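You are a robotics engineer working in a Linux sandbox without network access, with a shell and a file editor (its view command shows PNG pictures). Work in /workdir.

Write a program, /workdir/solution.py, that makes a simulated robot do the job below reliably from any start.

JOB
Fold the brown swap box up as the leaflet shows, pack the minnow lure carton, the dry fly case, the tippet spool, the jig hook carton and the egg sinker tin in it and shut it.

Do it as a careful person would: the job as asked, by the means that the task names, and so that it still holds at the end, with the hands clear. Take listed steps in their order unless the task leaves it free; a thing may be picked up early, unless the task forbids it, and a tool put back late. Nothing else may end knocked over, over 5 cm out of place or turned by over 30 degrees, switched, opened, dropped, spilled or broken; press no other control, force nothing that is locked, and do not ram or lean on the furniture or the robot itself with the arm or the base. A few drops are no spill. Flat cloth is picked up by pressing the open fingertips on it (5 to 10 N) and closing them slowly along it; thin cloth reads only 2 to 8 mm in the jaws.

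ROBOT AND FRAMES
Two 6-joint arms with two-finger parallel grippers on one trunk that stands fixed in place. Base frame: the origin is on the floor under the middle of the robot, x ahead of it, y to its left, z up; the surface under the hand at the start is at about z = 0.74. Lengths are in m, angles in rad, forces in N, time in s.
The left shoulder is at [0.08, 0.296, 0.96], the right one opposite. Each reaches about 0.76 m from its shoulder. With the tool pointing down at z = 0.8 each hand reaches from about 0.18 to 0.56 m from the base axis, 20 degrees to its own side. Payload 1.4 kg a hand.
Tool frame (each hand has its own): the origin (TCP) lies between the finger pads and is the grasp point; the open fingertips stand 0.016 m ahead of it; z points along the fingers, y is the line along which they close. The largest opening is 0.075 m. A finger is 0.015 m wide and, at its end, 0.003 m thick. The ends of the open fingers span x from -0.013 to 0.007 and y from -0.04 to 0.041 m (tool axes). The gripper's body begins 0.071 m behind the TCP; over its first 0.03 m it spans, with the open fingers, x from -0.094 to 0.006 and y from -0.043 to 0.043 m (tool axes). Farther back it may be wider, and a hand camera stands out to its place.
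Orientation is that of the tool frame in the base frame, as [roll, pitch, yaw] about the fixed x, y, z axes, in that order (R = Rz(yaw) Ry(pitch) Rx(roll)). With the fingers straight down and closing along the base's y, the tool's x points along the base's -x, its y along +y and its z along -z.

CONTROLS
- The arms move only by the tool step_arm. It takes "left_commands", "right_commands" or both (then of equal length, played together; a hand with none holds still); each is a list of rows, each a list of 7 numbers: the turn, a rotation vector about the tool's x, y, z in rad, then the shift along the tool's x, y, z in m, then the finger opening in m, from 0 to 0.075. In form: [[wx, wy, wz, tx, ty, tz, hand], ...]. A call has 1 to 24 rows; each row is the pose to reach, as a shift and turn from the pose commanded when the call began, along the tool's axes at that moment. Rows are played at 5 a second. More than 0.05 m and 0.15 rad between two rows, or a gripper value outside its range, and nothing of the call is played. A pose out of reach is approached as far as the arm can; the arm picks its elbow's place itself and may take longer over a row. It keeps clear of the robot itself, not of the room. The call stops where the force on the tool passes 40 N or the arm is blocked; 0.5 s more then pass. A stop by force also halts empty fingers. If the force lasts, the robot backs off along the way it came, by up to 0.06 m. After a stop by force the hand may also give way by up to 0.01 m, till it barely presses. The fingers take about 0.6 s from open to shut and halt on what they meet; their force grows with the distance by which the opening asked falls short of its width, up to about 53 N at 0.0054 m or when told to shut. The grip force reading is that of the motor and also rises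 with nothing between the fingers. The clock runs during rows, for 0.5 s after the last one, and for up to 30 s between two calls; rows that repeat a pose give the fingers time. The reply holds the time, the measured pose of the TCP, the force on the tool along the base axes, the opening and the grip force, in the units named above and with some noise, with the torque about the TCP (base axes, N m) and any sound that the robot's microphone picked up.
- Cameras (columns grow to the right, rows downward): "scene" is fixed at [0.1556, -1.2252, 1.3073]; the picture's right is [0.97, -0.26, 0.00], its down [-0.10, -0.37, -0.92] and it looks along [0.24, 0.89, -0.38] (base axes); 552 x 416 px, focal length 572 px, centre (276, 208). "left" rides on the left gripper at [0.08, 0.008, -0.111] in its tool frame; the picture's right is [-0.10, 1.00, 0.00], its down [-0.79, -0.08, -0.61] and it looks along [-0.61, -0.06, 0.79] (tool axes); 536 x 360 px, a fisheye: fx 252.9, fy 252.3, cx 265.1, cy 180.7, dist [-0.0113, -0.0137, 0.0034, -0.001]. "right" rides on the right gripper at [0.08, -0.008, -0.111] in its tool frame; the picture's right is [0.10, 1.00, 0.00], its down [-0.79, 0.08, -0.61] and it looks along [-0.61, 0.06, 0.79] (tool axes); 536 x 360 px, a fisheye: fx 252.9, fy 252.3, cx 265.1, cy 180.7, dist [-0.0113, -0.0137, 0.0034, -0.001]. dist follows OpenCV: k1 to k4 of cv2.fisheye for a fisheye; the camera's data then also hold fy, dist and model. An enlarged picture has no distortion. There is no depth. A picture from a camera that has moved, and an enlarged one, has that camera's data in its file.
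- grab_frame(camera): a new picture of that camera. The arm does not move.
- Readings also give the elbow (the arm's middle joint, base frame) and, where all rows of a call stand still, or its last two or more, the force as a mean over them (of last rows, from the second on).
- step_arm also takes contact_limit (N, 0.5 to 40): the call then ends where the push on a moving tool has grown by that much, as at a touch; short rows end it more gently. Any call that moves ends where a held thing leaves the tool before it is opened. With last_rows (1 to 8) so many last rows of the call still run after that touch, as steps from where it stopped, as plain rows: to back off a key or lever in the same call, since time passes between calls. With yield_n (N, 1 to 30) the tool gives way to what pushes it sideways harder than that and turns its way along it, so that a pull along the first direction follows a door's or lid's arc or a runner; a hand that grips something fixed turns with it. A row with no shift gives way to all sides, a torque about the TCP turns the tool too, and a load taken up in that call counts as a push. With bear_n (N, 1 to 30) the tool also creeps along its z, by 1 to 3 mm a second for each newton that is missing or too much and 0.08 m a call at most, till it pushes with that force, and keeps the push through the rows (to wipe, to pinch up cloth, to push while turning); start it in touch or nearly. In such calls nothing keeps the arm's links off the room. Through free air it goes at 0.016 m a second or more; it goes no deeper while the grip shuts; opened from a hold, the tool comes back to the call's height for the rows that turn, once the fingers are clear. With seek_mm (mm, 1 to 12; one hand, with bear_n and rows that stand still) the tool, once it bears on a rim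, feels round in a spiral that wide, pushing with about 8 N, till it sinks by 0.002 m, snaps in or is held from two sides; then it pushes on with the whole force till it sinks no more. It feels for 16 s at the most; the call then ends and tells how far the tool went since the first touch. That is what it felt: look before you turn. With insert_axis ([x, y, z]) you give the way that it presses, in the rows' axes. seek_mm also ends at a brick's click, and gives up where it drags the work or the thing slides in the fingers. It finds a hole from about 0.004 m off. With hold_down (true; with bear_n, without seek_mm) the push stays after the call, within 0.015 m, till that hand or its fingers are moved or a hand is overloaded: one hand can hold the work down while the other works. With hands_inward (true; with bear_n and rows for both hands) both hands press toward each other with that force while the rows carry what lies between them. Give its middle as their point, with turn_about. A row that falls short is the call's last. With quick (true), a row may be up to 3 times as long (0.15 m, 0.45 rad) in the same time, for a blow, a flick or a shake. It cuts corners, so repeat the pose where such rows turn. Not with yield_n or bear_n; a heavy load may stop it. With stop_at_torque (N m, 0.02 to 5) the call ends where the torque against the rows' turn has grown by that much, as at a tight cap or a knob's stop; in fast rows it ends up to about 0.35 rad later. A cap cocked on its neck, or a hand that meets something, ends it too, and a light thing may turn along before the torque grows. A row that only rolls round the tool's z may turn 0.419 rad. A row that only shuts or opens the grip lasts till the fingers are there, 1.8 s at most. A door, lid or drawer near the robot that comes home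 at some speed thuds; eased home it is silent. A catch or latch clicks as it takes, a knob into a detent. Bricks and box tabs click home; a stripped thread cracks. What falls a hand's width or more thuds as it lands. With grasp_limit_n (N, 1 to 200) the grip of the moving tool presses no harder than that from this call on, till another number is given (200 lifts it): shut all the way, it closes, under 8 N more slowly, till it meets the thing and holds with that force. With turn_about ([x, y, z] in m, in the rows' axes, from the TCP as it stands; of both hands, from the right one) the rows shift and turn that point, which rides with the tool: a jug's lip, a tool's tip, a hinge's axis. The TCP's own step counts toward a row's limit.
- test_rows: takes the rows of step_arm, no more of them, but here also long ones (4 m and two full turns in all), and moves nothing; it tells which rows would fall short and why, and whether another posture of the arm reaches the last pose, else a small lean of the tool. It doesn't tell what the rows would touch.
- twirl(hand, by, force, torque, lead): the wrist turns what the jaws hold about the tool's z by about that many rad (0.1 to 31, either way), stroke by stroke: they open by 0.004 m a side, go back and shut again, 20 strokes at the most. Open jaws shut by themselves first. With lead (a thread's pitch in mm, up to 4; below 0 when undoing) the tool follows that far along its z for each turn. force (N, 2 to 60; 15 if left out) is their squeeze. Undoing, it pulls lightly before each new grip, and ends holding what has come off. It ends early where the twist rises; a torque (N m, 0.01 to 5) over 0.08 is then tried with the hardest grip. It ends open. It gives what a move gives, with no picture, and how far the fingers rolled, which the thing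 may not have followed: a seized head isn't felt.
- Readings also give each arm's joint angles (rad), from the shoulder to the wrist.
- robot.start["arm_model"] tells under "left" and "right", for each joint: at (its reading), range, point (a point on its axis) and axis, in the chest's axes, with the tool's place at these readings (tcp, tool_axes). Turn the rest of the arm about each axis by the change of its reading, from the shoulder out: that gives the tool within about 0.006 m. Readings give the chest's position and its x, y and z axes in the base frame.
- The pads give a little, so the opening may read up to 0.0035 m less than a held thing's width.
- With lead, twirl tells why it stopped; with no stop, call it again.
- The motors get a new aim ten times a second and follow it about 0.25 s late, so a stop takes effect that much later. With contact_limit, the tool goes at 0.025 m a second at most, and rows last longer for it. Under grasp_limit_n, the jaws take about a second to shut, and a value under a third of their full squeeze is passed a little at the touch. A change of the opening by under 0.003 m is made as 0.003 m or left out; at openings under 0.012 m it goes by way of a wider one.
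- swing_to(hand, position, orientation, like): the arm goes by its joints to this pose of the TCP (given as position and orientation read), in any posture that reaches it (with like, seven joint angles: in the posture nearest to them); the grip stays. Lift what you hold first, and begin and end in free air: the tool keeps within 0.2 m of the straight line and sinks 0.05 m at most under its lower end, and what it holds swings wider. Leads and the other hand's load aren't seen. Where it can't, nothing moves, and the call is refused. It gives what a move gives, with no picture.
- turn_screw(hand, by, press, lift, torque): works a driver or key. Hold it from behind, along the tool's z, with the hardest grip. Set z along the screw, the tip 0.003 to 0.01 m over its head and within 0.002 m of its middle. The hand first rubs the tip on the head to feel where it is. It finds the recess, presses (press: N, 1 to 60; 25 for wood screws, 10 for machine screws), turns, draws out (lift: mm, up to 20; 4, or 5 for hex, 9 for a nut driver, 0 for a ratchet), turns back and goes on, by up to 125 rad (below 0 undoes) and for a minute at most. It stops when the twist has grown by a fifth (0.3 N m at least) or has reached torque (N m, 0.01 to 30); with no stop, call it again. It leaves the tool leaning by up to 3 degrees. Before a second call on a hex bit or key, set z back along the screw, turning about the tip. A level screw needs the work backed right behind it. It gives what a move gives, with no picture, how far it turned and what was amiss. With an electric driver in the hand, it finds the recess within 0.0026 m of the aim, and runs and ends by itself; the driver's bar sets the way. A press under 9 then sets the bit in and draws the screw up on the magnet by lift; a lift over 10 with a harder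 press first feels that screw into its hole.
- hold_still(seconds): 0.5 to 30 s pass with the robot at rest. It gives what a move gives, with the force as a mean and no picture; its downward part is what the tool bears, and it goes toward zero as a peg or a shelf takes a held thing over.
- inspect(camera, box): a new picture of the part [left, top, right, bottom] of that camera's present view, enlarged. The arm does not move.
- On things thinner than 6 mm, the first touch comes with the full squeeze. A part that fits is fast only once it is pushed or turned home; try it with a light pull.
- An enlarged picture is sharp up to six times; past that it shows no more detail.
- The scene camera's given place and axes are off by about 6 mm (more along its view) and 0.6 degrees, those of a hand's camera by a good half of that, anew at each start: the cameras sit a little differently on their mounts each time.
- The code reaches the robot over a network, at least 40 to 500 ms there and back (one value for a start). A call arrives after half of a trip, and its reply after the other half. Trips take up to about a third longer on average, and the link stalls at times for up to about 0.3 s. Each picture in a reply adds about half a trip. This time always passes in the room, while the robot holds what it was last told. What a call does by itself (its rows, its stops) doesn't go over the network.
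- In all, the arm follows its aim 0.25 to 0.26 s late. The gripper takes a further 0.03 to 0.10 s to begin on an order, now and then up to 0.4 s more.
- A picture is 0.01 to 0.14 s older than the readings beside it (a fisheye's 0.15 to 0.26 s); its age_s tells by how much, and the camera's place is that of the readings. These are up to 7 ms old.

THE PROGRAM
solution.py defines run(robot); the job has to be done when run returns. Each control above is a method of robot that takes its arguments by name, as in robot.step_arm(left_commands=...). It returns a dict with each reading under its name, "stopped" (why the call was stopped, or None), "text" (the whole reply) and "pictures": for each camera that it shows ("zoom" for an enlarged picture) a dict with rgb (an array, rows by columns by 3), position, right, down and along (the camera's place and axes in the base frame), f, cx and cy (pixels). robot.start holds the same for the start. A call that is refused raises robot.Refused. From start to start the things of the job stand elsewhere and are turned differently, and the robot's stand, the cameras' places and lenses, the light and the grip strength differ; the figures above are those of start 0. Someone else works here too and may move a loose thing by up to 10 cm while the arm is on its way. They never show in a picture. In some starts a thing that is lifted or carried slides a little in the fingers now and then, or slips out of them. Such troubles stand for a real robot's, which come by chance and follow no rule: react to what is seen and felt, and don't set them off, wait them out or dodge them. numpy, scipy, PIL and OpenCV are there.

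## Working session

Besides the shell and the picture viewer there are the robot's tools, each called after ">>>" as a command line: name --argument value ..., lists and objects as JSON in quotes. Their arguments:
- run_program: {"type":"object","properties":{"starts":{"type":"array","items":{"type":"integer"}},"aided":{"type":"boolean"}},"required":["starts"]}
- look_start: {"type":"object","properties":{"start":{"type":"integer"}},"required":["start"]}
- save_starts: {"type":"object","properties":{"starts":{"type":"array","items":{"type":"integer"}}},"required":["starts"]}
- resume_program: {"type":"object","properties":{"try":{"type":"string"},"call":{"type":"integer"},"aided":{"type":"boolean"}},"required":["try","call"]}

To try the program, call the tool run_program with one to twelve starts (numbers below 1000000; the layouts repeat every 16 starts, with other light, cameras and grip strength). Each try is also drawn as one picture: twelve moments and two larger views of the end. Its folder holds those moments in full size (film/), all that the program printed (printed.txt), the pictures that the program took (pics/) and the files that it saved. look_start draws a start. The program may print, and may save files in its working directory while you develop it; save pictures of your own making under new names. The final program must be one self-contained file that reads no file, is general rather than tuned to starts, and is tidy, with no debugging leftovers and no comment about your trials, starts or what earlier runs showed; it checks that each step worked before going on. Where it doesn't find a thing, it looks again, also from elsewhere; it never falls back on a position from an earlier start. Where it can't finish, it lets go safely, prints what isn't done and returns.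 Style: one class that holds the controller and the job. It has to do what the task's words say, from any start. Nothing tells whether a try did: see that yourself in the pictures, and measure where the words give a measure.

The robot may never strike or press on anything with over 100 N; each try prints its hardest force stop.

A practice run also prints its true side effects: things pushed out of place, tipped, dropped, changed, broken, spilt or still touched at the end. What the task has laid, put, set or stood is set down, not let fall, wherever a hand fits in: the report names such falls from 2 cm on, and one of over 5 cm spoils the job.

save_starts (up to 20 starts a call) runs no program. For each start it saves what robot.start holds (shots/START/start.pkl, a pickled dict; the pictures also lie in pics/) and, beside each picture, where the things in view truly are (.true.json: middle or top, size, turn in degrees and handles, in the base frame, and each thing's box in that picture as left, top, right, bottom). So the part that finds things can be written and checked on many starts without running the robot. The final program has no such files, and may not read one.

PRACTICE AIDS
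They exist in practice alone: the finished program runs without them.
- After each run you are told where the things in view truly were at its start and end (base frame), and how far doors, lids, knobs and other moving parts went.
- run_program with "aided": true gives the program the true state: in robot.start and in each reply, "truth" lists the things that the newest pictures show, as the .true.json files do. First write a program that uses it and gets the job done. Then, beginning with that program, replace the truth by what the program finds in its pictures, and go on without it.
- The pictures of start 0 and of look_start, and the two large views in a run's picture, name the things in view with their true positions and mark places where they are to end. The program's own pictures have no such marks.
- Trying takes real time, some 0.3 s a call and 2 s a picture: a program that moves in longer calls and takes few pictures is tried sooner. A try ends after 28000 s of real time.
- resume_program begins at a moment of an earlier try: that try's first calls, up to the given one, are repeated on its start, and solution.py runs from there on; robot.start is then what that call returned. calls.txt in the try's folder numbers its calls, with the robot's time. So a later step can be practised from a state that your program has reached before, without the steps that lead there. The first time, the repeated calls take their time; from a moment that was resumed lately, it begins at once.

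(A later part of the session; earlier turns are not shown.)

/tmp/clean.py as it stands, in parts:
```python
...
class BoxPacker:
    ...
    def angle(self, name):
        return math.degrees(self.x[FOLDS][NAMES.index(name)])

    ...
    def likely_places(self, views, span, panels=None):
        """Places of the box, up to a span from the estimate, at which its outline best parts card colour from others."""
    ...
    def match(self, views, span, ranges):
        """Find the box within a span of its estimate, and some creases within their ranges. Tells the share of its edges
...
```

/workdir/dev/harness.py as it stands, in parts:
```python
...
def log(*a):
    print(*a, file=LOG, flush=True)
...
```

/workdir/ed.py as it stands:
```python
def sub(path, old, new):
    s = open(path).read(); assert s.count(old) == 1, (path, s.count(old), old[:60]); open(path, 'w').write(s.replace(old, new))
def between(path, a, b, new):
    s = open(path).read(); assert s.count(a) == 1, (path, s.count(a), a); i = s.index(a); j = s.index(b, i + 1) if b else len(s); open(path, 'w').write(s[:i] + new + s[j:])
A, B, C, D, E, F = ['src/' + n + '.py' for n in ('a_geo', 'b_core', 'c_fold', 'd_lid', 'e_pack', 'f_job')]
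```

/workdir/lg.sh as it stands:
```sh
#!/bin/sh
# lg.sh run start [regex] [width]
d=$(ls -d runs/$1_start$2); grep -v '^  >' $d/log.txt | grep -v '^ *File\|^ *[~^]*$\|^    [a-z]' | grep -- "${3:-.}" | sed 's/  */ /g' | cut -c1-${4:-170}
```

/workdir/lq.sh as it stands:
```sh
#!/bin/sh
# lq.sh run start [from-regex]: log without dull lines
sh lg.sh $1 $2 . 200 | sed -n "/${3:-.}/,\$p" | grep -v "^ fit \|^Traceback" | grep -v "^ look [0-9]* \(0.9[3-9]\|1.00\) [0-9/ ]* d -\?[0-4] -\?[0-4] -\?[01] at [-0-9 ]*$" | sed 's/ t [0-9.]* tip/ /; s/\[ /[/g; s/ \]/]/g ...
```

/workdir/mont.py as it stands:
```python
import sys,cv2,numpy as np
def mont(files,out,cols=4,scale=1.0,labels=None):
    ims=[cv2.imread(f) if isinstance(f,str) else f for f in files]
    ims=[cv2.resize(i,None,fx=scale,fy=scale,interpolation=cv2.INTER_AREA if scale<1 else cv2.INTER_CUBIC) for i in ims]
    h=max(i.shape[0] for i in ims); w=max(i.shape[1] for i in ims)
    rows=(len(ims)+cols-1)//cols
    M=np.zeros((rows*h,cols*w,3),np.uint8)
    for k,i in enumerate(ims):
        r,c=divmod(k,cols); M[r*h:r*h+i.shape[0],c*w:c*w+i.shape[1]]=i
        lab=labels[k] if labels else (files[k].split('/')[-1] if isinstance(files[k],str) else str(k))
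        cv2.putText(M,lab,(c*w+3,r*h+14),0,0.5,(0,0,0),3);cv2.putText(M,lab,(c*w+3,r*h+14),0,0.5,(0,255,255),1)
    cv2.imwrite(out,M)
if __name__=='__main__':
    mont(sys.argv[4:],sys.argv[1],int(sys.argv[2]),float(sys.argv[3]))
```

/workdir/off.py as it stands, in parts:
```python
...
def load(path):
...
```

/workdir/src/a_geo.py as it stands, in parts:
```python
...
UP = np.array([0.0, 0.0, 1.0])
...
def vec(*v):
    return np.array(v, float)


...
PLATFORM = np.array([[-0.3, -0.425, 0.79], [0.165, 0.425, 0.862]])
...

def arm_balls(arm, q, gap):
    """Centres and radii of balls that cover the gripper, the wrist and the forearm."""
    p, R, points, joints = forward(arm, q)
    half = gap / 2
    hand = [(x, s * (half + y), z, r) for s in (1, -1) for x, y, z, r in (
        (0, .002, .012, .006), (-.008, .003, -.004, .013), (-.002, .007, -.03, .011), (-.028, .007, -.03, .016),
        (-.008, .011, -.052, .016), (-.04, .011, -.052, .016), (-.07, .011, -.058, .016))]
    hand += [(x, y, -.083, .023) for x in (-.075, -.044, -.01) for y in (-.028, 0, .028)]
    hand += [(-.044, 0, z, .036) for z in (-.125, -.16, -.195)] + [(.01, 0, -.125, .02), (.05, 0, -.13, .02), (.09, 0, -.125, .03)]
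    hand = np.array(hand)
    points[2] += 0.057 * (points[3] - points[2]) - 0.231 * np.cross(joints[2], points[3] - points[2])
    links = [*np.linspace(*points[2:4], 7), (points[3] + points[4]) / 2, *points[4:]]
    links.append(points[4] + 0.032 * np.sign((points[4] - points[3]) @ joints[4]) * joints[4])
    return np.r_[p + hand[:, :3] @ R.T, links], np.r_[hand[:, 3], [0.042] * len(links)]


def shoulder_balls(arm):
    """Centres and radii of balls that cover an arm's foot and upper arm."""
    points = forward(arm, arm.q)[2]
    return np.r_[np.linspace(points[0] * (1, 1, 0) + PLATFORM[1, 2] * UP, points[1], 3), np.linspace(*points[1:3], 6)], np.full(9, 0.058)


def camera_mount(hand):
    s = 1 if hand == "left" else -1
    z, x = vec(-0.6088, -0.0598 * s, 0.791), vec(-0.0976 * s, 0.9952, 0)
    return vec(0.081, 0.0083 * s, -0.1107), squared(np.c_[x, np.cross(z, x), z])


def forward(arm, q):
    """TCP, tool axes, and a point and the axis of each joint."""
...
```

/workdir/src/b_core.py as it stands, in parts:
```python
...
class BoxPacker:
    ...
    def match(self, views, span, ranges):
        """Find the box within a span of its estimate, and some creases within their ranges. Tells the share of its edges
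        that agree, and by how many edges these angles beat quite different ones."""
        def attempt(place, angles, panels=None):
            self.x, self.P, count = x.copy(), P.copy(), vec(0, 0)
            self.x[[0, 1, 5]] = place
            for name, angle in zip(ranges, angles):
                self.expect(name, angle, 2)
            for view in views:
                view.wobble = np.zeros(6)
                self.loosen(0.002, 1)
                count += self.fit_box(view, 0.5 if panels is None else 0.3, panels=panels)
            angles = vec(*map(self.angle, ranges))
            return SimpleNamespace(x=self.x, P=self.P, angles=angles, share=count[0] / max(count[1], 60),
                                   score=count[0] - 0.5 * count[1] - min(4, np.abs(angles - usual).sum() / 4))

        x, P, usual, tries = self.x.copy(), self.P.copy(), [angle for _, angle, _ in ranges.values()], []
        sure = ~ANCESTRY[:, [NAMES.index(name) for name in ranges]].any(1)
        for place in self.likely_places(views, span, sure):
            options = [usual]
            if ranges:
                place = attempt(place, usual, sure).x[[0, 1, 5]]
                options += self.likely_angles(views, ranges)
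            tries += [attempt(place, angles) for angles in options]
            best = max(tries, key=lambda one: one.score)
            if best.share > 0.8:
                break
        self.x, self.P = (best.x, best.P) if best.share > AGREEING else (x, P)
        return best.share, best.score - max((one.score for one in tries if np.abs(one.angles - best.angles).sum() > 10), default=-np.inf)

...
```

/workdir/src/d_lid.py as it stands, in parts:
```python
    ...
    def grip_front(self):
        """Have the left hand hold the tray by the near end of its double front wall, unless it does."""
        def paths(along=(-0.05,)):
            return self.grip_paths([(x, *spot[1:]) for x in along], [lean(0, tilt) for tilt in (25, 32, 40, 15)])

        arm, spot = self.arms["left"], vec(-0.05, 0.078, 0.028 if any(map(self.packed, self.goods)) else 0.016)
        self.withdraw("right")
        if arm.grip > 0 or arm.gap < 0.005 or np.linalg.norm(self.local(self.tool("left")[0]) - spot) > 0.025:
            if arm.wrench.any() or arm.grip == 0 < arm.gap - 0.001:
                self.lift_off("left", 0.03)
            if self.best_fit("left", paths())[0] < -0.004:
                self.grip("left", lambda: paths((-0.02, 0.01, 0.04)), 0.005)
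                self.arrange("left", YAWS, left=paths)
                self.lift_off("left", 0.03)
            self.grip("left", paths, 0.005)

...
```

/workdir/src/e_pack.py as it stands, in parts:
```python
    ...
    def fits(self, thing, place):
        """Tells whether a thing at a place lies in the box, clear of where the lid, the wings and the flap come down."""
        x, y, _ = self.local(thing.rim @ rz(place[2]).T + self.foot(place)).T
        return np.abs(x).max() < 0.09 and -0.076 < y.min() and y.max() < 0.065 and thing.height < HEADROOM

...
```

```bash
cd /workdir && python3 rc.py 062 62 536 546 left; python3 rc.py 062 62 541 546 right; echo; python3 rc.py 062 62 626 637 left;  python3 rc.py 062 62 632 637 right; grep -A1 "arc right" runs/062_start62/log.txt | cut -c1-330
```

```text
536 tip [ 357.2 -122.2   14.3] cmd- [-1.  1. -4.] z [ 0.25 -0.06 -0.97] yz 0.1 dq [ -3.  17. -16.  12. -11.  -6.] F [-4.2  5.5  0.4] ff [0. 0. 0.] gap 0.0086
537 tip [ 354.1 -123.    12.2] cmd- [-35.  44. -67.] z [ 0.25 -0.05 -0.97] yz 0.5 dq [  1. 119.  52.  36. -19.   5.] F [ 0.4  0.3 18.1] ff [  0.   0. -18.] gap 0.0086
538 tip [ 353.8 -123.3   12.2] cmd- [-35.  44. -67.] z [ 0.25 -0.05 -0.97] yz 0.4 dq [  1. 119.  52.  36. -17.   4.] F [-2.3  3.8 16.8] ff [  0.   0. -18.] gap 0.0086
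540 tip [ 353.8 -123.3   12.2] cmd- [-35.  44. -67.] z [ 0.25 -0.05 -0.97] yz 0.4 dq [  1. 119.  52.  36. -17.   4.] F [-1.6  2.  18. ] ff [  0.   0. -18.] gap 0.0086
542 tip [ 354.1 -123.1   12.2] cmd- [-35.  44. -67.] z [ 0.25 -0.05 -0.97] yz 0.5 dq [  1. 119.  52.  36. -19.   4.] F [-0.8  2.9 17.4] ff [  0.   0. -18.] gap 0.0086
543 tip [ 354.9 -121.5   44.1] cmd- [ 1.  0. 10.] z [ 0.24 -0.09 -0.97] yz -2.0 dq [ -7. -28.  15.  -0. -15.  -6.] F [ 3.3 -6.8 -0.1] ff [0. 0. 0.] gap 0.0118
544 tip [ 354.9 -121.5   44.1] cmd- [ 1.  0. 10.] z [ 0.24 -0.09 -0.97] yz -2.0 dq [ -7. -28.  15.  -0. -15.  -6.] F [ 3.1 -6.1 -2.3] ff [0. 0. 0.] gap 0.0082
545 tip [ 355.  -125.2   38.7] cmd- [-30.  44. -94.] z [ 0.26 -0.07 -0.96] yz -0.5 dq [  1. 174.  53. -14.   4.  11.] F [ 1.5 -2.3 27. ] ff [  0.   0. -18.] gap 0.0082
546 tip [ 355.8 -125.6   39.1] cmd- [-31.  45. -94.] z [ 0.26 -0.07 -0.96] yz -0.4 dq [  1. 170.  62. -19.   2.  11.] F [-1.7  3.2 26.5] ff [  0.   0. -18.] gap 0.0082
542 tip [ 317.5 -540.    14.1] cmd- [ 2.  2. -4.] z [ 0.69  0.52 -0.5 ] yz 59.9 dq [ 5. 15. -5. -6. -7.  6.] F [ 0.  -0.7  1. ] ff [0. 0. 0.] gap 0.0
543 tip [ 317.5 -540.    14.1] cmd- [ 2.  2. -4.] z [ 0.69  0.52 -0.5 ] yz 59.9 dq [ 5. 15. -5. -6. -7.  6.] F [-0.1  1.1  0.9] ff [0. 0. 0.] gap 0.0
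544 tip [ 330.6 -466.3   85.7] cmd- [2. 2. 6.] z [ 0.69  0.54 -0.48] yz 61.1 dq [  5. -11.  -2.  16. -11.   9.] F [ 0.5 -4.3 -2.9] ff [0.1 0.6 1.4] gap 0.0
545 tip [ 330.8 -466.7   85.3] cmd- [2. 2. 7.] z [ 0.69  0.54 -0.48] yz 61.1 dq [  5. -13.  -0.  16. -11.   9.] F [-0.1 -3.3 -1.4] ff [0.1 0.6 1.4] gap 0.0
546 tip [ 370.  -284.6  191.9] cmd- [-0.  1. -0.] z [ 0.68  0.54 -0.49] yz 60.7 dq [  7. -10.   7.  -7.  11.   6.] F [ 2.  -2.1  1.1] ff [ 0.3  1.4 -0.3] gap 0.0

626 tip [ 397.8 -143.3   14.6] cmd- [ 3.  3. -5.] z [ 0.42 -0.08 -0.91] yz -0.0 dq [ -7.  16. -15.   8.   5.   5.] F [ 2.  -2.7  0.4] ff [0. 0. 0.] gap 0.0336
627 tip [ 398.9 -142.7   14. ] cmd- [-2.  2. -6.] z [ 0.42 -0.07 -0.91] yz 0.1 dq [-4.  9.  2.  2. -9.  6.] F [-3.6  6.1  0.8] ff [0. 0. 0.] gap 0.0086
628 tip [ 396.  -139.5   11.1] cmd- [-48.  48. -68.] z [ 0.41 -0.08 -0.91] yz -0.2 dq [  7. 109.  47.  98. -43.   7.] F [-3.1  4.5 14.7] ff [  0.   0. -18.] gap 0.0086
629 tip [ 395.  -140.2   11.1] cmd- [-47.  49. -68.] z [ 0.4  -0.08 -0.91] yz -0.2 dq [  5. 109.  47.  98. -43.   7.] F [-1.3  3.5 13.8] ff [  0.   0. -18.] gap 0.0086
631 tip [ 395.  -140.2   11.1] cmd- [-47.  49. -68.] z [ 0.4  -0.08 -0.91] yz -0.2 dq [  5. 109.  47.  98. -43.   7.] F [-2.2  3.1 14. ] ff [  0.   0. -18.] gap 0.0086
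633 tip [ 395.  -140.2   11.1] cmd- [-47.  49. -68.] z [ 0.4  -0.08 -0.91] yz -0.2 dq [  5. 109.  47.  98. -43.   7.] F [-1.3  2.5 14.7] ff [  0.   0. -18.] gap 0.0086
634 tip [ 394.2 -139.5   43. ] cmd- [ 4. -2. 13.] z [ 0.4  -0.1  -0.91] yz -1.7 dq [ -9. -30.  11.  -7. -16.   2.] F [ 4.2 -6.7 -1.8] ff [0. 0. 0.] gap 0.0086
635 tip [ 393.2 -128.8   40.4] cmd- [  5. -12.  15.] z [ 0.38 -0.07 -0.92] yz -0.2 dq [ -1. -30.   7. -38. -16.   6.] F [ 4.3 -5.9 -1.3] ff [0. 0. 0.] gap 0.0086
636 tip [ 392.  -138.1   10.9] cmd- [-44.  51. -80.] z [ 0.41 -0.05 -0.91] yz 1.1 dq [ -0. 138.  44.  69. -41.  -0.] F [-0.4  2.1 20.2] ff [  0.   0. -18.] gap 0.0086
637 tip [ 391.9 -137.9   10.4] cmd- [-43.  51. -80.] z [ 0.41 -0.05 -0.91] yz 1.2 dq [ -0. 137.  44.  69. -41.  -0.] F [-1.5  2.7 19.3] ff [  0.   0. -18.] gap 0.0086
633 tip [ 376.3 -558.4   14.5] cmd- [ 0. -2. -5.] z [ 0.67  0.55 -0.5 ] yz 60.0 dq [ -4.  16. -10.  -8.  -7.  -5.] F [-1.4  2.9  2.4] ff [0. 0. 0.] gap 0.0
634 tip [ 376.5 -558.7   15.3] cmd- [-0. -2. -5.] z [ 0.67  0.55 -0.5 ] yz 59.9 dq [ -4.  18. -10.  -8.  -7.  -5.] F [-1.4  3.9  1.7] ff [0. 0. 0.] gap 0.0
635 tip [ 390.2 -495.8   83.5] cmd- [-1. 12. 10.] z [ 0.68  0.55 -0.49] yz 60.8 dq [ 13. -24.  19.  32. -15.  12.] F [ 1.6 -6.9 -2.8] ff [0.1 0.6 1.4] gap 0.0
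636 tip [ 389.2 -493.3   83.3] cmd- [ 0.  9. 10.] z [ 0.67  0.56 -0.49] yz 60.9 dq [ 11. -24.  15.  26. -15.  13.] F [ 1.3 -6.  -2. ] ff [0.1 0.6 1.4] gap 0.0
637 tip [ 418.6 -303.8  191.6] cmd- [-1.  4.  1.] z [ 0.66  0.57 -0.49] yz 60.5 dq [ 10. -10.   8.  -5.   5.  10.] F [ 2.8 -4.1  0.1] ff [ 0.3  1.5 -0.3] gap 0.0
# 544 arc right t 974.6 tip [  -1.5 -258.6   86.9] miss [-0.2  6.1  4.6] [ 1.6 -0.1 -0.2] F [ 0.5 -4.3 -2.9] gap 0.0 grip 42.4
# 548 up right t 999.3 tip [ -3.4 -44.5 189.3] miss [-2.4  5.3  0.5] [0.7 0.1 1. ] F [ 1.7 -3.  -0.1] gap 0.0 grip 41.8
--
# 560 arc right t 1021.7 tip [  -0.2 -259.4   88.3] miss [0.8 5.  6. ] [ 1.5 -0.3 -0.2] F [ 1.6 -4.5 -1.7] gap 0.0 grip 41.4
# 564 up right t 1046.4 tip [ -3.3 -44.6 191.1] miss [-2.3  5.1  2.3] [ 0.9 -0.2  1.1] F [ 1.5 -2.7 -1.2] gap 0.0 grip 41.3
--
# 583 arc right t 1074.9 tip [   0.1 -259.    86.3] miss [0.3 5.6 4. ] [ 1.7 -0.1 -0.3] F [ 2.7 -7.8 -3.4] gap 0.0 grip 41.8
# 587 up right t 1099.7 tip [ -3.4 -43.1 189.8] miss [-3.2  6.2  1. ] [1.  0.5 1. ] F [ 2.9 -2.9 -0.4] gap 0.0 grip 41.4
--
# 635 arc right t 1179.1 tip [   3.1 -268.2   84.5] miss [ 2.3 -4.1  2.2] [ 0.  -1.1 -0.5] F [ 1.6 -6.9 -2.8] gap 0.0 grip 42.4
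# 639 up right t 1203.8 tip [ -1.5 -47.5 188.8] miss [-1.2  1.9  0. ] [0.3 0.  0.4] F [ 2.5 -4.1  0.2] gap 0.0 grip 42.3
```

```bash
cd /workdir && grep "arc right" runs/05[78]_*/log.txt runs/062_*/log.txt | sed 's/runs.//; s/.log.txt:#//; s/arc right//' | cut -c1-260 | awk '{$1=$1};1' | head -50
```

```text
057_start17 524 t 860.0 tip [ 2.8 -270.6 85.5] miss [ 2.8 -6.3 3. ] [-0.8 -1.5 -0.9] F [ 1.6 -6.1 -1.5] gap 0.0 grip 40.4
057_start18 469 t 940.5 tip [ -0.3 -265.4 85.6] miss [-0.2 -1. 3.1] [ 0.2 -0.3 -0.6] F [ 3.2 -7.7 -2.7] gap 0.0 grip 39.8
057_start21 510 t 871.1 tip [ 0.7 -266.3 85.1] miss [ 0.7 -2. 2.6] [-0.3 -0.8 -0.6] F [ 3. -7.1 -2.6] gap 0.0 grip 37.5
057_start24 425 t 723.2 tip [ 4.4 -267.3 85.3] miss [ 4.4 -2.9 2.9] [-0.3 -1.2 -0.4] F [ 2.7 -6. -1.5] gap 0.0 grip 41.1
057_start25 500 t 955.3 tip [ 3.8 -271.7 86. ] miss [ 3.6 -7.3 3.6] [-1.5 -1.8 -0.6] F [-0.1 -6.8 -2.8] gap 0.0 grip 45.5
057_start26 457 t 960.8 tip [ 1.6 -267.4 84.1] miss [ 1.5 -3. 1.7] [-0.1 -0.7 -0.5] F [ 3.1 -9.4 -2.8] gap 0.0 grip 44.1
057_start30 574 t 1067.5 tip [ 5. -269.2 85. ] miss [ 4. -5.7 2.6] [-0.9 -1.7 -0.6] F [ 0.4 -4.3 -1.6] gap 0.0 grip 41.2
057_start39 491 t 870.2 tip [ 1.9 -268.7 84.3] miss [ 1.7 -4.3 1.9] [-0.3 -1.3 -0.9] F [ 1.4 -10.3 -2.9] gap 0.0 grip 39.6
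057_start47 401 t 767.2 tip [ 0.4 -266.1 85.3] miss [ 0.3 -1.6 2.9] [ 0.3 -0.3 -0.6] F [ 3.3 -6.2 -3.1] gap 0.0 grip 38.7
057_start9 504 t 871.4 tip [ 0.6 -264.6 84.4] miss [ 0.7 -0.3 2. ] [ 0.6 -0.7 -0.4] F [ 1.7 -6.3 -2.1] gap 0.0 grip 45.3
058_start24 459 t 790.4 tip [ 2.2 -267.6 82.3] miss [ 2.3 -3.1 -0. ] [-0.1 -0.7 -0.4] F [ 2.8 -8. -3.8] gap 0.0 grip 41.6
058_start32 399 t 719.8 tip [ 1.9 -267.4 83.7] miss [ 1.9 -3. 1.3] [ 0.2 -0.9 -0.7] F [ 1.7 -6.8 -1.8] gap 0.0 grip 39.9
058_start35 369 t 668.4 tip [ 1. -268.9 84.8] miss [ 1. -4.5 2.5] [-0.5 -1.1 -1. ] F [ 0.9 -7.7 -2.2] gap 0.0 grip 45.1
058_start36 386 t 788.3 tip [ 0.8 -264.4 86.4] miss [0.8 0.1 4. ] [ 0.5 -0.3 -0.4] F [ 2.7 -5. -1.6] gap 0.0 grip 40.4
058_start38 384 t 697.2 tip [ 2.5 -265.2 85.5] miss [ 2.5 -0.9 3.1] [ 0.2 -0.8 -0.5] F [-1.7 1.4 -0.4] gap 0.0 grip 39.8
058_start41 489 t 901.8 tip [ 3.4 -269.8 83.8] miss [ 3.3 -5.4 1.4] [-0.5 -1.4 -0.5] F [ 1.5 -6.5 -1.9] gap 0.0 grip 45.7
058_start42 483 t 814.1 tip [ 2. -267.7 84.9] miss [ 1.9 -3.4 2.4] [ 0.2 -0.9 -0.4] F [ 2.4 -8.7 -2.7] gap 0.0 grip 43.7
058_start43 401 t 758.1 tip [ 3.5 -271.5 84.2] miss [ 3.4 -7.1 1.9] [-0.7 -1.5 -0.7] F [ 1.3 -7.3 -2.5] gap 0.0 grip 43.2
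058_start44 401 t 744.8 tip [ 1.2 -267. 84.6] miss [ 1. -2.7 2.2] [ 0.4 -0.7 -0.6] F [ 0.9 -10.1 -3.4] gap 0.0 grip 44.4
058_start45 392 t 748.0 tip [ 2.3 -267.2 85.7] miss [ 2.1 -2.9 3.4] [ 0. -0.8 -0.3] F [ 3.3 -9.3 -3.6] gap 0.0 grip 45.8
058_start46 518 t 983.6 tip [ 3.1 -268.3 85.1] miss [ 2.2 -4.1 2.7] [-0.5 -1.1 -0.3] F [ 0.4 -4.8 -2.2] gap 0.0 grip 41.5
058_start55 465 t 825.9 tip [ 2.1 -267.7 86.3] miss [ 1.4 -3.6 3.9] [-0.1 -1. -0.8] F [ 0.8 -8.1 -2.8] gap 0.0 grip 39.3
062_start48 396 t 728.9 tip [ 3.3 -269.4 85.4] miss [ 3.3 -5. 3. ] [-0.5 -1.2 -0.7] F [ 2. -7.3 -2.9] gap 0.0 grip 40.0
062_start49 485 t 901.1 tip [ -0.3 -268.2 83.7] miss [-0.3 -3.9 1.2] [-0.6 -0.1 -0.5] F [-0.6 -1.3 -0.4] gap 0.0 grip 41.2
062_start50 445 t 787.3 tip [ -3. -328.3 11.9] miss [0. 0. 0.] [0. 0. 0.] F [ 0.6 -0.5 -0.8] gap 0.0 grip 39.9
062_start50 476 t 852.2 tip [ 1.1 -264.8 85.6] miss [ 1. -0.3 3.2] [ 0.6 -0.5 -0.7] F [ 2.2 -4.9 -3.1] gap 0.0 grip 39.7
062_start51 381 t 686.9 tip [ 1.6 -269.5 87. ] miss [ 1.5 -5.2 4.6] [-0.2 -1.1 -0.7] F [ 2.4 -10. -3.2] gap 0.0 grip 46.4
062_start52 379 t 699.5 tip [ 3.1 -267.6 84.7] miss [ 2.9 -3.3 2.3] [-0.2 -1. -0.6] F [ 4. -7.4 -3.8] gap 0.0 grip 40.6
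062_start53 455 t 779.0 tip [ 2.3 -266.4 85.7] miss [ 2.4 -2.1 3.3] [ 0.1 -0.6 -0.8] F [ 2.2 -7.8 -2. ] gap 0.0 grip 37.4
062_start54 435 t 860.0 tip [ 1.5 -265.1 85.7] miss [ 1.5 -0.6 3.3] [ 0.3 -0.9 -0.3] F [ 1.7 -5.1 -2.8] gap 0.0 grip 39.2
062_start56 472 t 808.9 tip [ 2.9 -269.2 85.4] miss [ 2.9 -4.8 3.1] [-0.9 -1.5 -0.6] F [ 2.2 -8. -2.9] gap 0.0 grip 41.9
062_start57 481 t 910.2 tip [ 2.8 -267. 84.5] miss [ 2.8 -2.6 2.1] [-0.1 -0.9 -0.2] F [ 2.6 -6.8 -2.5] gap 0.0 grip 45.5
062_start58 532 t 954.0 tip [ 2.4 -268.1 85.7] miss [ 2.3 -3.7 3.3] [-0.5 -1. -0.7] F [ 1.7 -6.4 -1.7] gap 0.0 grip 43.6
062_start61 405 t 792.1 tip [ 1.9 -266.2 84.4] miss [ 1.9 -1.8 2. ] [-0.1 -0.8 -0.4] F [ 3.7 -9.5 -4. ] gap 0.0 grip 45.7
062_start62 544 t 974.6 tip [ -1.5 -258.6 86.9] miss [-0.2 6.1 4.6] [ 1.6 -0.1 -0.2] F [ 0.5 -4.3 -2.9] gap 0.0 grip 42.4
062_start62 560 t 1021.7 tip [ -0.2 -259.4 88.3] miss [0.8 5. 6. ] [ 1.5 -0.3 -0.2] F [ 1.6 -4.5 -1.7] gap 0.0 grip 41.4
062_start62 583 t 1074.9 tip [ 0.1 -259. 86.3] miss [0.3 5.6 4. ] [ 1.7 -0.1 -0.3] F [ 2.7 -7.8 -3.4] gap 0.0 grip 41.8
062_start62 635 t 1179.1 tip [ 3.1 -268.2 84.5] miss [ 2.3 -4.1 2.2] [ 0. -1.1 -0.5] F [ 1.6 -6.9 -2.8] gap 0.0 grip 42.4
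```

```bash
cd /workdir && sh lq.sh 062 49 '== pack' | cut -c1-150 | head -120
```

```text
===== pack
 remark arrange -0.004 [0.385 -0.175 -10.]
 look 0590 0.87 lead 19 d 8 3 -0 at 393 -172 -10 back 40/? lid 17/?
 spot 592 l minnow 0.73 [15. -11.] -2 [182. 277.]
 spot 592 l dry fl 0.87 [15. -9.] -2 [90. 303.]
 spot 592 l tippet 0.34 [265. -312.] 0 [235. 82.]
 spot 592 l jig ho 0.89 [10. -9.] -2 [102. 212.]
 spot 592 l egg si 0.97 [9. -8.] 0 [-17. 241.]
 spot 595 l minnow 0.76 [3. -15.] -2 [174. 267.]
 spot 595 l dry fl 0.93 [5. -11.] -1 [84. 296.]
 spot 595 l tippet 0.37 [299. -227.] 0 [255. 167.]
 spot 595 l jig ho 0.49 [5. -16.] 62 [100. 201.]
 spot 598 l tippet 0.88 [5. -6.] 0 [-65. 337.]
 spot 598 l jig ho -0.69 [4. -16.] -6 [105. 202.]
 spot 599 s jig ho 0.67 [2. -22.] -11 [100. 197.]
 spot 602 l jig ho 0.96 [5. -15.] -2 [103. 204.]
 spot 605 l minnow 0.66 [2. -15.] -4 [174. 268.]
 remark fit left -0.001
 spot 608 l minnow 10.68 [-1. -14.] -9 [171. 268.]
# 613 astride left  [170.3 268.5 21.1] miss [-0.4 0.6 0.4] [0.2 0.1 -0.2] F [9.1 -3.2 -3.] gap 0.058 grip 0.0
# 614 grasp left  [173.4 268.2 16.9] miss [2.4 -0.2 1.4] [-0.6 -0.6 0.2] F [-0.2 -0.5 1.8] gap 0.0345 grip 5.9
 look 0616 0.87 257/296 d 0 -2 0 at 391 -172 -9 flap 59/66
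 remark fit left 0.0
# 623 laid left  [68.7 -2. 18.7] miss [4.9 -4.8 16.7] [-1.4 -1.3 -0.1] F [-0.1 0. 5.2] gap 0.0305 grip 6.7
 spot 627 l minnow 0.86 [-8. -18.] -0 [62. -4.]
 spot 630 l dry fl 0.79 [10. -14.] -3 [88. 299.]
 spot 633 l dry fl 10.67 [11. -12.] -1 [88. 301.]
# 642 astride left  [87.8 301.8 10.8] miss [-0.7 0.7 0.5] [0.1 0.4 0.1] F [-5.9 1.3 -0.4] gap 0.0715 grip 0.1
# 643 grasp left  [89.7 301.6 9.1] miss [1. 0.3 -1.2] [-0.1 -0.3 0.1] F [1.9 -0.8 0.7] gap 0.044 grip 6.3
 look 0645 0.71 199/279 d -0 -0 -1 at 391 -173 -11 
# 652 laid left  [5. 17.2 7.2] miss [0.8 -0.9 5.2] [-0.2 -0.4 -0.1] F [-0.1 -0.8 3.7] gap 0.0437 grip 6.3
 spot 656 l dry fl 0.98 [-4. -13.] -1 [2. 15.]
 spot 659 l tippet 0.76 [6. -14.] 0 [-69. 334.]
 spot 662 l tippet 10.77 [7. -15.] 0 [-68. 332.]
# 671 astride left  [-67.9 333.1 11.9] miss [-0.5 0.9 0.9] [0. 0.1 -0.2] F [3.1 0.6 -1.7] gap 0.0747 grip 0.1
# 672 grasp left  [-67.8 332.6 8.8] miss [-0.8 0.5 -2.2] [0.1 0.1 0.1] F [-1.3 1. 2.1] gap 0.0495 grip 6.7
 look 0675 0.49 143/291 d 0 0 0 at 391 -174 -10 
 look 0675 0.51 75/248 span 110 d 0 0 0 at 391 -174 -10 
 look 0676 0.64 lead 4 d -33 11 -1 at 359 -163 -11 back 39/38 lid 18/?
# 683 laid left  [-52.5 -41.7 6.1] miss [-0.6 -5.6 4.1] [-0.8 -0. 0.1] F [-0.2 0.4 3.8] gap 0.0473 grip 5.0
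 spot 687 l tippet UPSET 0.018 0.96 [-3. -9.] 0 [-9. -33.]
 spot 690 l jig ho 0.84 [-1. -15.] 0 [125. 203.]
 spot 694 l jig ho 10.77 [5. -12.] 6 [130. 207.]
# 702 astride left  [130.4 206.5 8.9] miss [-0.3 -0.5 -1.2] [-0.1 0.1 0.2] F [11.7 -3.3 -1.4] gap 0.0663 grip 0.2
# 703 grasp left  [129.8 207.7 9.9] miss [-0.7 0.9 -0.2] [0. 0.2 -0.3] F [0. -0.5 0.8] gap 0.0375 grip 6.3
 look 0705 0.66 127/290 d 2 1 -1 at 361 -163 -11 
# 712 laid left  [-45.4 13.5 25.3] miss [5.7 -9.6 23.3] [-2.4 -1.1 0.1] F [-3.2 2.1 8.6] gap 0.0405 grip 7.0
 spot 716 l jig ho UPSET 0.038 1.03 [-1. -10.] -3 [-39. 9.]
 spot 719 l egg si 1.04 [5. -9.] 0 [7. 237.]
 remark fit left 0.0
 spot 724 l egg si 10.82 [5. -10.] 0 [7. 235.]
# 728 astride left  [8.4 234.1 13.5] miss [0.5 -1.1 0.7] [-0.3 -0.3 -0.1] F [1.4 -0.9 -2.] gap 0.0695 grip 0.0
# 729 grasp left  [6.9 234.6 11.7] miss [-1. -0.1 -1.1] [0.6 0.3 -0.] F [-1.4 2.8 1.] gap 0.0413 grip 6.6
 look 0732 0.62 134/217 d -0 -1 -0 at 360 -164 -11 
# 738 laid left  [47.7 -49.6 10.1] miss [1.5 -0.8 8.1] [-0.2 -0.2 0.1] F [-1.2 0.1 3.7] gap 0.0413 grip 6.3
 spot 742 l egg si 0.88 [-3. -12.] 0 [48. -49.]
 remark fit left -0.003
 spot 745 l minnow -0.71 [-11. -17.] -2 [93. -10.]
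 spot 748 l minnow 0.40 [-3. -31.] 0 [104. -22.]
 spot 751 l minnow 0.41 [-3. -42.] 2 [106. -33.]
 spot 752 s minnow 0.10 [-19. -58.] -20 [94. -52.]
 spot 755 l minnow 0.10 [-19. -58.] -20 [94. -49.]
 spot 758 l minnow 0.29 [-48. -16.] -37 [57. -13.]
 spot 761 l minnow -0.58 [-7. -32.] 10 [101. -21.]
 spot 762 s minnow 0.10 [-23. -48.] -10 [88. -40.]
 spot 765 l minnow -0.62 [-5. -32.] 7 [102. -18.]
 spot 769 l minnow 0.10 [-21. -48.] -14 [90. -36.]
 spot 773 l minnow 0.51 [-4. -19.] 5 [100. -4.]
 spot 776 l minnow 0.20 [-7. -16.] 5 [97. -2.]
 spot 777 s minnow 0.10 [-20. -35.] -16 [89. -28.]
 spot 780 l minnow 0.51 [-5. -14.] 16 [100. -5.]
 spot 781 s minnow 0.10 [-21. -30.] -6 [87. -24.]
 spot 784 l minnow 0.38 [1. -14.] -0 [105. -4.]
 spot 788 l minnow -0.63 [-5. -15.] 5 [100. -7.]
 spot 791 l minnow 0.37 [-3. -31.] 0 [105. -22.]
 spot 794 l minnow 0.41 [-74. -42.] -70 [37. -46.]
 spot 795 s minnow 0.10 [-63. -55.] -68 [50. -56.]
 spot 798 l minnow 0.10 [-90. -58.] 89 [24. -62.]
 spot 801 l minnow 0.40 [-68. -37.] -62 [42. -37.]
 spot 804 l minnow -0.63 [-65. -23.] -80 [42. -23.]
 spot 805 s minnow 0.10 [-81. -39.] 80 [30. -43.]
 spot 808 l minnow 0.50 [-5. -30.] 7 [102. -17.]
 spot 812 l minnow 0.10 [-21. -46.] -14 [90. -36.]
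 spot 816 l minnow -0.65 [-3. -15.] 4 [101. -3.]
 spot 819 l minnow 0.21 [-9. -8.] 5 [94. 3.]
 spot 820 s minnow 0.10 [-19. -31.] -18 [88. -24.]
 spot 823 l minnow -0.57 [-4. -14.] 14 [100. -4.]
 spot 824 s minnow 0.10 [-20. -30.] -6 [88. -23.]
 spot 827 l minnow 0.42 [-0. -15.] -2 [105. -5.]
 spot 832 l minnow 10.44 [-35. -49.] 87 [76. -45.]
# 832 grasp left  [62. 2.1 34.1] miss [-1. 0.4 -1.6] [-0.1 0.3 0.1] F [0.9 -0.8 1.2] gap 0.044 grip 0.1
 spot 836 l minnow -0.63 [-6. -16.] 4 [99. -7.]
 spot 839 l minnow 0.42 [-3. -32.] -2 [105. -22.]
 spot 842 l minnow 0.41 [-4. -41.] 2 [106. -31.]
 spot 843 s minnow 0.10 [-20. -57.] -19 [93. -50.]
 spot 846 l minnow 0.10 [-20. -57.] -19 [93. -48.]
 spot 849 l minnow 0.31 [-46. -15.] -39 [59. -12.]
 spot 852 l minnow 0.55 [-60. 23.] 84 [39. 23.]
 spot 853 s minnow 0.10 [-76. 7.] 62 [26. 3.]
 spot 856 l minnow 0.55 [-57. 33.] 82 [41. 34.]
 spot 860 l minnow 0.36 [-58. 45.] 64 [38. 45.]
 spot 863 l minnow 0.44 [-52. 31.] 67 [45. 32.]
 spot 866 l minnow 0.49 [-57. 47.] 80 [37. 47.]
 spot 867 s minnow 0.10 [-73. 31.] 58 [24. 29.]
 spot 870 l minnow 0.10 [-73. 31.] 58 [24. 27.]
 spot 873 l minnow 0.36 [-56. 45.] 71 [39. 44.]
 spot 876 l minnow -0.62 [-60. 31.] 78 [37. 29.]
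 spot 877 s minnow 0.10 [-76. 15.] 58 [25. 10.]
 spot 880 l minnow 0.54 [-57. 33.] 82 [39. 33.]
 spot 884 l minnow 0.10 [-73. 17.] 61 [27. 14.]
 spot 888 l minnow -0.57 [-2. -13.] 4 [102. -1.]
 spot 891 l minnow 0.20 [0. -21.] 9 [106. -8.]
 spot 892 s minnow 0.10 [-18. -29.] -18 [90. -22.]
 spot 895 l minnow -0.57 [-5. -15.] 15 [100. -6.]
 spot 896 s minnow 0.10 [-21. -31.] -6 [87. -25.]
 spot 899 l minnow 0.38 [0. -14.] -2 [105. -4.]
 remark TROUBLE the minnow lure carton is not in sight
 look 0904 0.50 lead 3 d 0 0 0 at 358 -166 -11 back 40/38 lid 16/20 flap 59/66
 look 0904 0.72 lead 119 span 110 d 35 -9 0 at 393 -175 -10 back 45/38 lid 11/20
 look 0908 0.70 lead 23 d -14 7 2 at 379 -168 -9 back 45/38 lid 11/20
```

```bash
cd /workdir && ls runs/062_start49 | grep "_06[1-7]\|_070\|_073"; python3 mont.py v/a.jpg 2 1.0 runs/062_start49/o_0616_s*.jpg runs/062_start49/o_0645_s*.jpg runs/062_start49/o_0675_s*.jpg runs/062_start49/o_0676_s*.jpg; cat off.py
```

```text
g_0627.pkl
g_0630.pkl
g_0633.pkl
g_0656.pkl
g_0659.pkl
g_0662.pkl
m_0616_16.pkl
m_0645_16.pkl
m_0675_110.pkl
m_0675_16.pkl
m_0676_16.pkl
m_0705_16.pkl
m_0732_16.pkl
o_0616_scene.jpg
o_0645_scene.jpg
o_0675_scene.jpg
o_0676_scene.jpg
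o_0705_scene.jpg
o_0732_scene.jpg
"""offline replay of saved looks"""
import pickle, glob, sys, re
src = ''.join(open('src/%s.py' % k).read() for k in ('a_geo', 'b_core', 'c_fold', 'd_lid', 'e_pack'))
exec(src)
CHECK = None
import builtins
_h = open('dev/harness.py').read().replace("open('log.txt', 'w')", "sys.stdout")
exec(_h); exec(open('dev/common.py').read())
def load(path):
    d = pickle.load(open(path, 'rb'))
    b = BoxPacker.__new__(BoxPacker)
    b.x, b.P, b.arms = d['x'].copy(), d['P'].copy(), d['arms']
    views = []
    for v in d['views']:
        v = SimpleNamespace(**v); v.rgb = v.pic['rgb'].astype(np.float32); v.wobble = np.zeros(6); views.append(v)
    T = {TN[k]: t['now'] for k, t in d['truth'].items() if k in TN}
    fresh = {TN[k] for k, t in d['truth'].items() if k in TN and t['n'] >= d['n'] - 3}
    return b, views, T, fresh, d
def doubtful(b):
    return [k for k, v in zip(NAMES, np.diag(b.P)[FOLDS]) if v > math.radians(4) ** 2]
```

View /workdir/v/a.jpg

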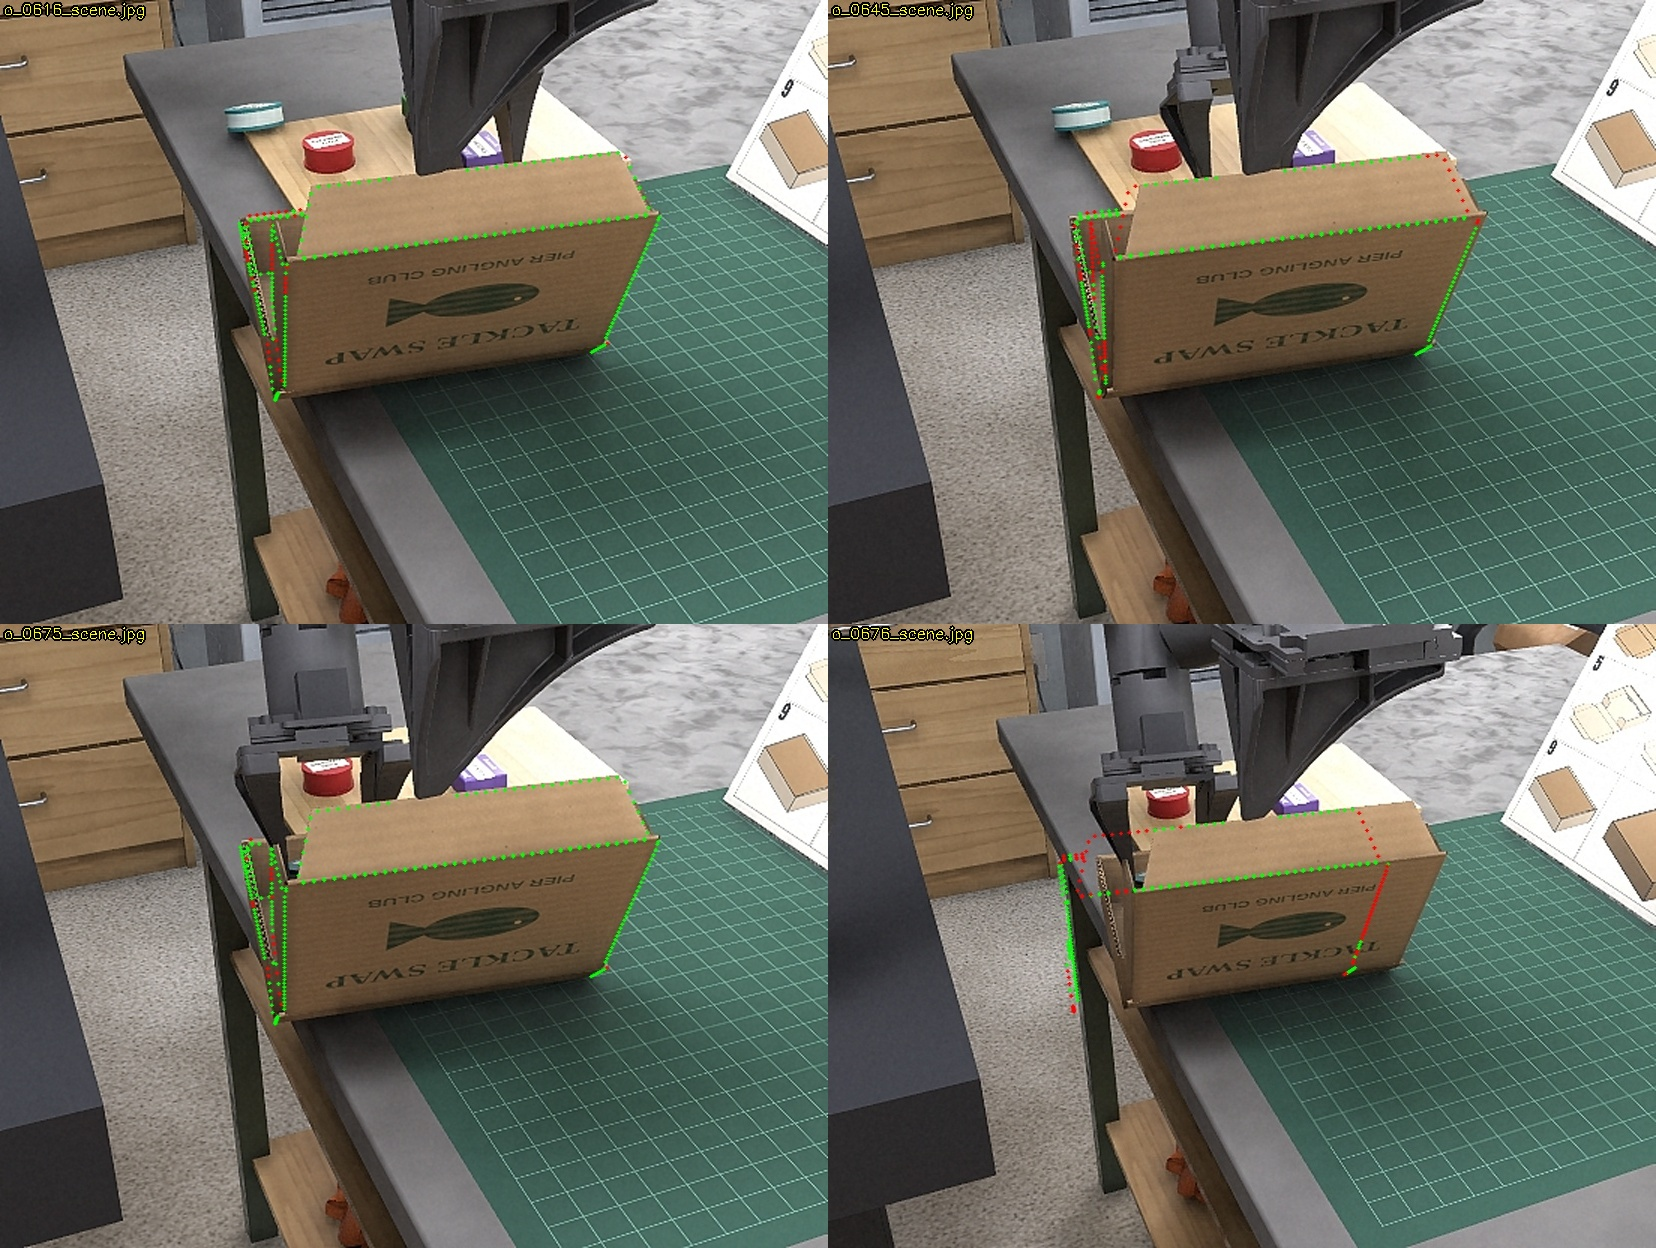

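```bash
cd /workdir && grep -n "def match\|m_%04d\|AGREEING" dev/*.py src/a_geo.py | head; sed -n '/def match/,/^    def /p' dev/harness.py | head -50; ls t*.py | tr '\n' ' '; nproc
```

```text
dev/harness.py:66:    def match(s, views, span, ranges):
src/a_geo.py:41:AGREEING = 0.58
    def match(s, views, span, ranges):
        tag = '%04d' % s.robot.n; x0 = s.x.copy()
        pickle.dump(dict(views=[{k: v for k, v in view.__dict__.items() if k not in ('rgb', 'edges')} for view in views], x=s.x, P=s.P, truth=s.robot.truth, n=s.robot.n, arms=s.arms, span=span, ranges=ranges, home=s.home), open('m_%s_%d.pkl' % (tag, span * 1000), 'wb'))
        s.counts = []; r = BoxPacker.match(s, views, span, ranges)
        for view in views: cv2.imwrite('o_%s_%s.jpg' % (tag, view.camera), overlay(s, view))
        T = {TN[k]: t['now'] for k, t in s.robot.truth.items() if k in TN and t['n'] >= s.robot.n - 2}
        d = s.x - x0
        log('  look', tag, '%.2f' % r[0], 'lead %.0f' % r[1] if ranges else ' '.join('%d/%d' % tuple(c) for c in s.counts[-len(views):]), 'span %d' % (span * 1000) if span > .02 else '', 'd %.0f %.0f %.0f' % (d[0] * 1e3, d[1] * 1e3, np.degrees(d[5])), 'at %.0f %.0f %.0f' % (s.x[0] * 1e3, s.x[1] * 1e3, np.degrees(s.x[5])),
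            ' '.join('%s %.0f/%s' % (k, s.angle(k), '%.0f' % T[k] if k in T else '?') for k in NAMES[1:] if abs(s.angle(k) - T.get(k, s.angle(k))) > 7 or k in ranges))
        return r
    def fit_box(s, view, least=.5, place=None, panels=None):
t1.py t10.py t11.py t12.py t13.py t14.py t15.py t16.py t17.py t18.py t19.py t2.py t20.py t21.py t22.py t23.py t24.py t25.py t26.py t27.py t28.py t29.py t3.py t30.py t31.py t32.py t33.py t34.py t35.py t36.py t37.py t38.py t39.py t4.py t40.py t41.py t42.py t43.py t5.py t6.py t7.py t8.py t9.py 2
```

```bash
cd /workdir && cat > /tmp/e.py <<'EOF'
from ed import *
sub(B, """        for place in self.likely_places(views, span, sure):
            options""", """        likeliest, *others = self.likely_places(views, span, sure)
        for place in (likeliest, x[[0, 1, 5]], *others):
            options""")
between(A, "    points[2] += 0.057 *", "    links.append(points[4]", """    links = [*forearm(points, joints), (points[3] + points[4]) / 2, *points[4:]]
""")
sub(A, '''def arm_balls(arm, q, gap):''', '''def forearm(points, joints):
    """Points along the forearm, which is set off from the elbow's axis."""
    link = points[3] - points[2]
    return np.linspace(points[2] + 0.057 * link - 0.231 * np.cross(joints[2], link), points[3], 7)


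def arm_balls(arm, q, gap):''')
between(A, '''    """Centres and radii of balls that cover an arm's foot and upper arm."""''', "\n\ndef camera_mount", '''    """Centres and radii of balls that cover an arm's foot, upper arm and elbow."""
    _, _, points, joints = forward(arm, arm.q)
    foot = np.linspace(points[0] * (1, 1, 0) + PLATFORM[1, 2] * UP, points[1], 3)
    return np.r_[foot, np.linspace(*points[1:3], 6), forearm(points, joints)[1:3]], np.full(11, 0.058)
''')
sub(D, "- spot) > 0.025:", "- spot) > 0.014:")
sub(E, "-0.076 < y.min()", "-0.086 < y.min()")
EOF
PYTHONPATH=. python3 /tmp/e.py; grep -n "def forearm" -A32 src/a_geo.py | tail -22
cat > t44.py <<'EOF'
from off import *
import time
for run in sys.argv[1:]:
  for d0 in sorted(glob.glob('runs/' + run)):
    L = {}
    for l in open(d0 + '/log.txt'):
        m = re.match(r'\s+look (\d+) ([\d.]+) .*at (-?\d+) (-?\d+) (-?\d+)', l)
        if m: L[int(m[1]), 110 if 'span' in l else 16] = (float(m[2]), vec(*map(float, m.groups()[2:])))
    for (n, sp), (share, at) in L.items():
        if share > 0.8 or n > 1040: continue
        b, views, T, fresh, d = load('%s/m_%04d_%d.pkl' % (d0, n, sp)); b.home = d['home']
        s, lead = b.match(views, d['span'], d['ranges'])
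        new = vec(*b.x[:2] * 1e3, np.degrees(b.x[5]))
        if abs(s - share) > 0.02 or np.abs(new - at).max() > 2.5:
            t = d['truth']['brown swap box']
            print(d0[5:], n, sp, 'old %.2f' % share, at, 'new %.2f' % s, new.round(), 'true', (vec(*t['centre'][:2]) * 1e3).round(), t['yaw'], {k: (round(b.angle(k)), round(T[k])) for k in d['ranges']}, flush=True)
EOF
timeout 560 python3 t44.py '062_start49' 062_start50 062_start51 062_start58 062_start62
```

```text
321-        (0, .002, .012, .006), (-.008, .003, -.004, .013), (-.002, .007, -.03, .011), (-.028, .007, -.03, .016),
322-        (-.008, .011, -.052, .016), (-.04, .011, -.052, .016), (-.07, .011, -.058, .016))]
323-    hand += [(x, y, -.083, .023) for x in (-.075, -.044, -.01) for y in (-.028, 0, .028)]
324-    hand += [(-.044, 0, z, .036) for z in (-.125, -.16, -.195)] + [(.01, 0, -.125, .02), (.05, 0, -.13, .02), (.09, 0, -.125, .03)]
325-    hand = np.array(hand)
326-    links = [*forearm(points, joints), (points[3] + points[4]) / 2, *points[4:]]
327-    links.append(points[4] + 0.032 * np.sign((points[4] - points[3]) @ joints[4]) * joints[4])
328-    return np.r_[p + hand[:, :3] @ R.T, links], np.r_[hand[:, 3], [0.042] * len(links)]
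329-
330-
331-def shoulder_balls(arm):
332-    """Centres and radii of balls that cover an arm's foot, upper arm and elbow."""
333-    _, _, points, joints = forward(arm, arm.q)
334-    foot = np.linspace(points[0] * (1, 1, 0) + PLATFORM[1, 2] * UP, points[1], 3)
335-    return np.r_[foot, np.linspace(*points[1:3], 6), forearm(points, joints)[1:3]], np.full(11, 0.058)
336-
337-
338-def camera_mount(hand):
339-    s = 1 if hand == "left" else -1
340-    z, x = vec(-0.6088, -0.0598 * s, 0.791), vec(-0.0976 * s, 0.9952, 0)
341-    return vec(0.081, 0.0083 * s, -0.1107), squared(np.c_[x, np.cross(z, x), z])
342-
062_start49 705 16 old 0.66 [ 361. -163.  -11.] new 0.68 [ 359. -163.  -11.] true [ 397. -164.] 171.0 {}
062_start49 732 16 old 0.62 [ 360. -164.  -11.] new 0.66 [ 359. -164.  -11.] true [ 399. -166.] 172.0 {}
062_start49 908 16 old 0.70 [ 379. -168.   -9.] new 0.71 [ 384. -171.  -11.] true [ 398. -166.] 172.0 {'back': (45, 38), 'lid': (11, 20)}
062_start49 1022 16 old 0.56 [ 398. -177.  -10.] new 0.70 [ 393. -175.  -10.] true [ 399. -166.] 171.0 {}
062_start49 1022 110 old 0.61 [ 377. -173.   -9.] new 0.71 [ 393. -176.  -10.] true [ 399. -166.] 171.0 {}
062_start50 719 16 old 0.69 [ 412. -106.   -1.] new 0.81 [ 409. -107.   -1.] true [ 409. -108.] 178.0 {}
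062_start58 540 16 old 0.53 [ 400. -198.   -2.] new 0.55 [ 400. -198.   -2.] true [ 400. -178.] 179.0 {'back': (44, 0), 'lid': (6, 2)}
062_start58 543 16 old 0.50 [ 400. -198.   -2.] new 0.56 [ 400. -198.   -2.] true [ 400. -178.] 179.0 {'back': (44, 0), 'lid': (6, 2)}
062_start58 888 16 old 0.79 [ 401. -182.   -8.] new 0.86 [ 401. -181.   -8.] true [ 401. -169.] 174.0 {'back': (84, 86), 'lid': (88, 86)}
```

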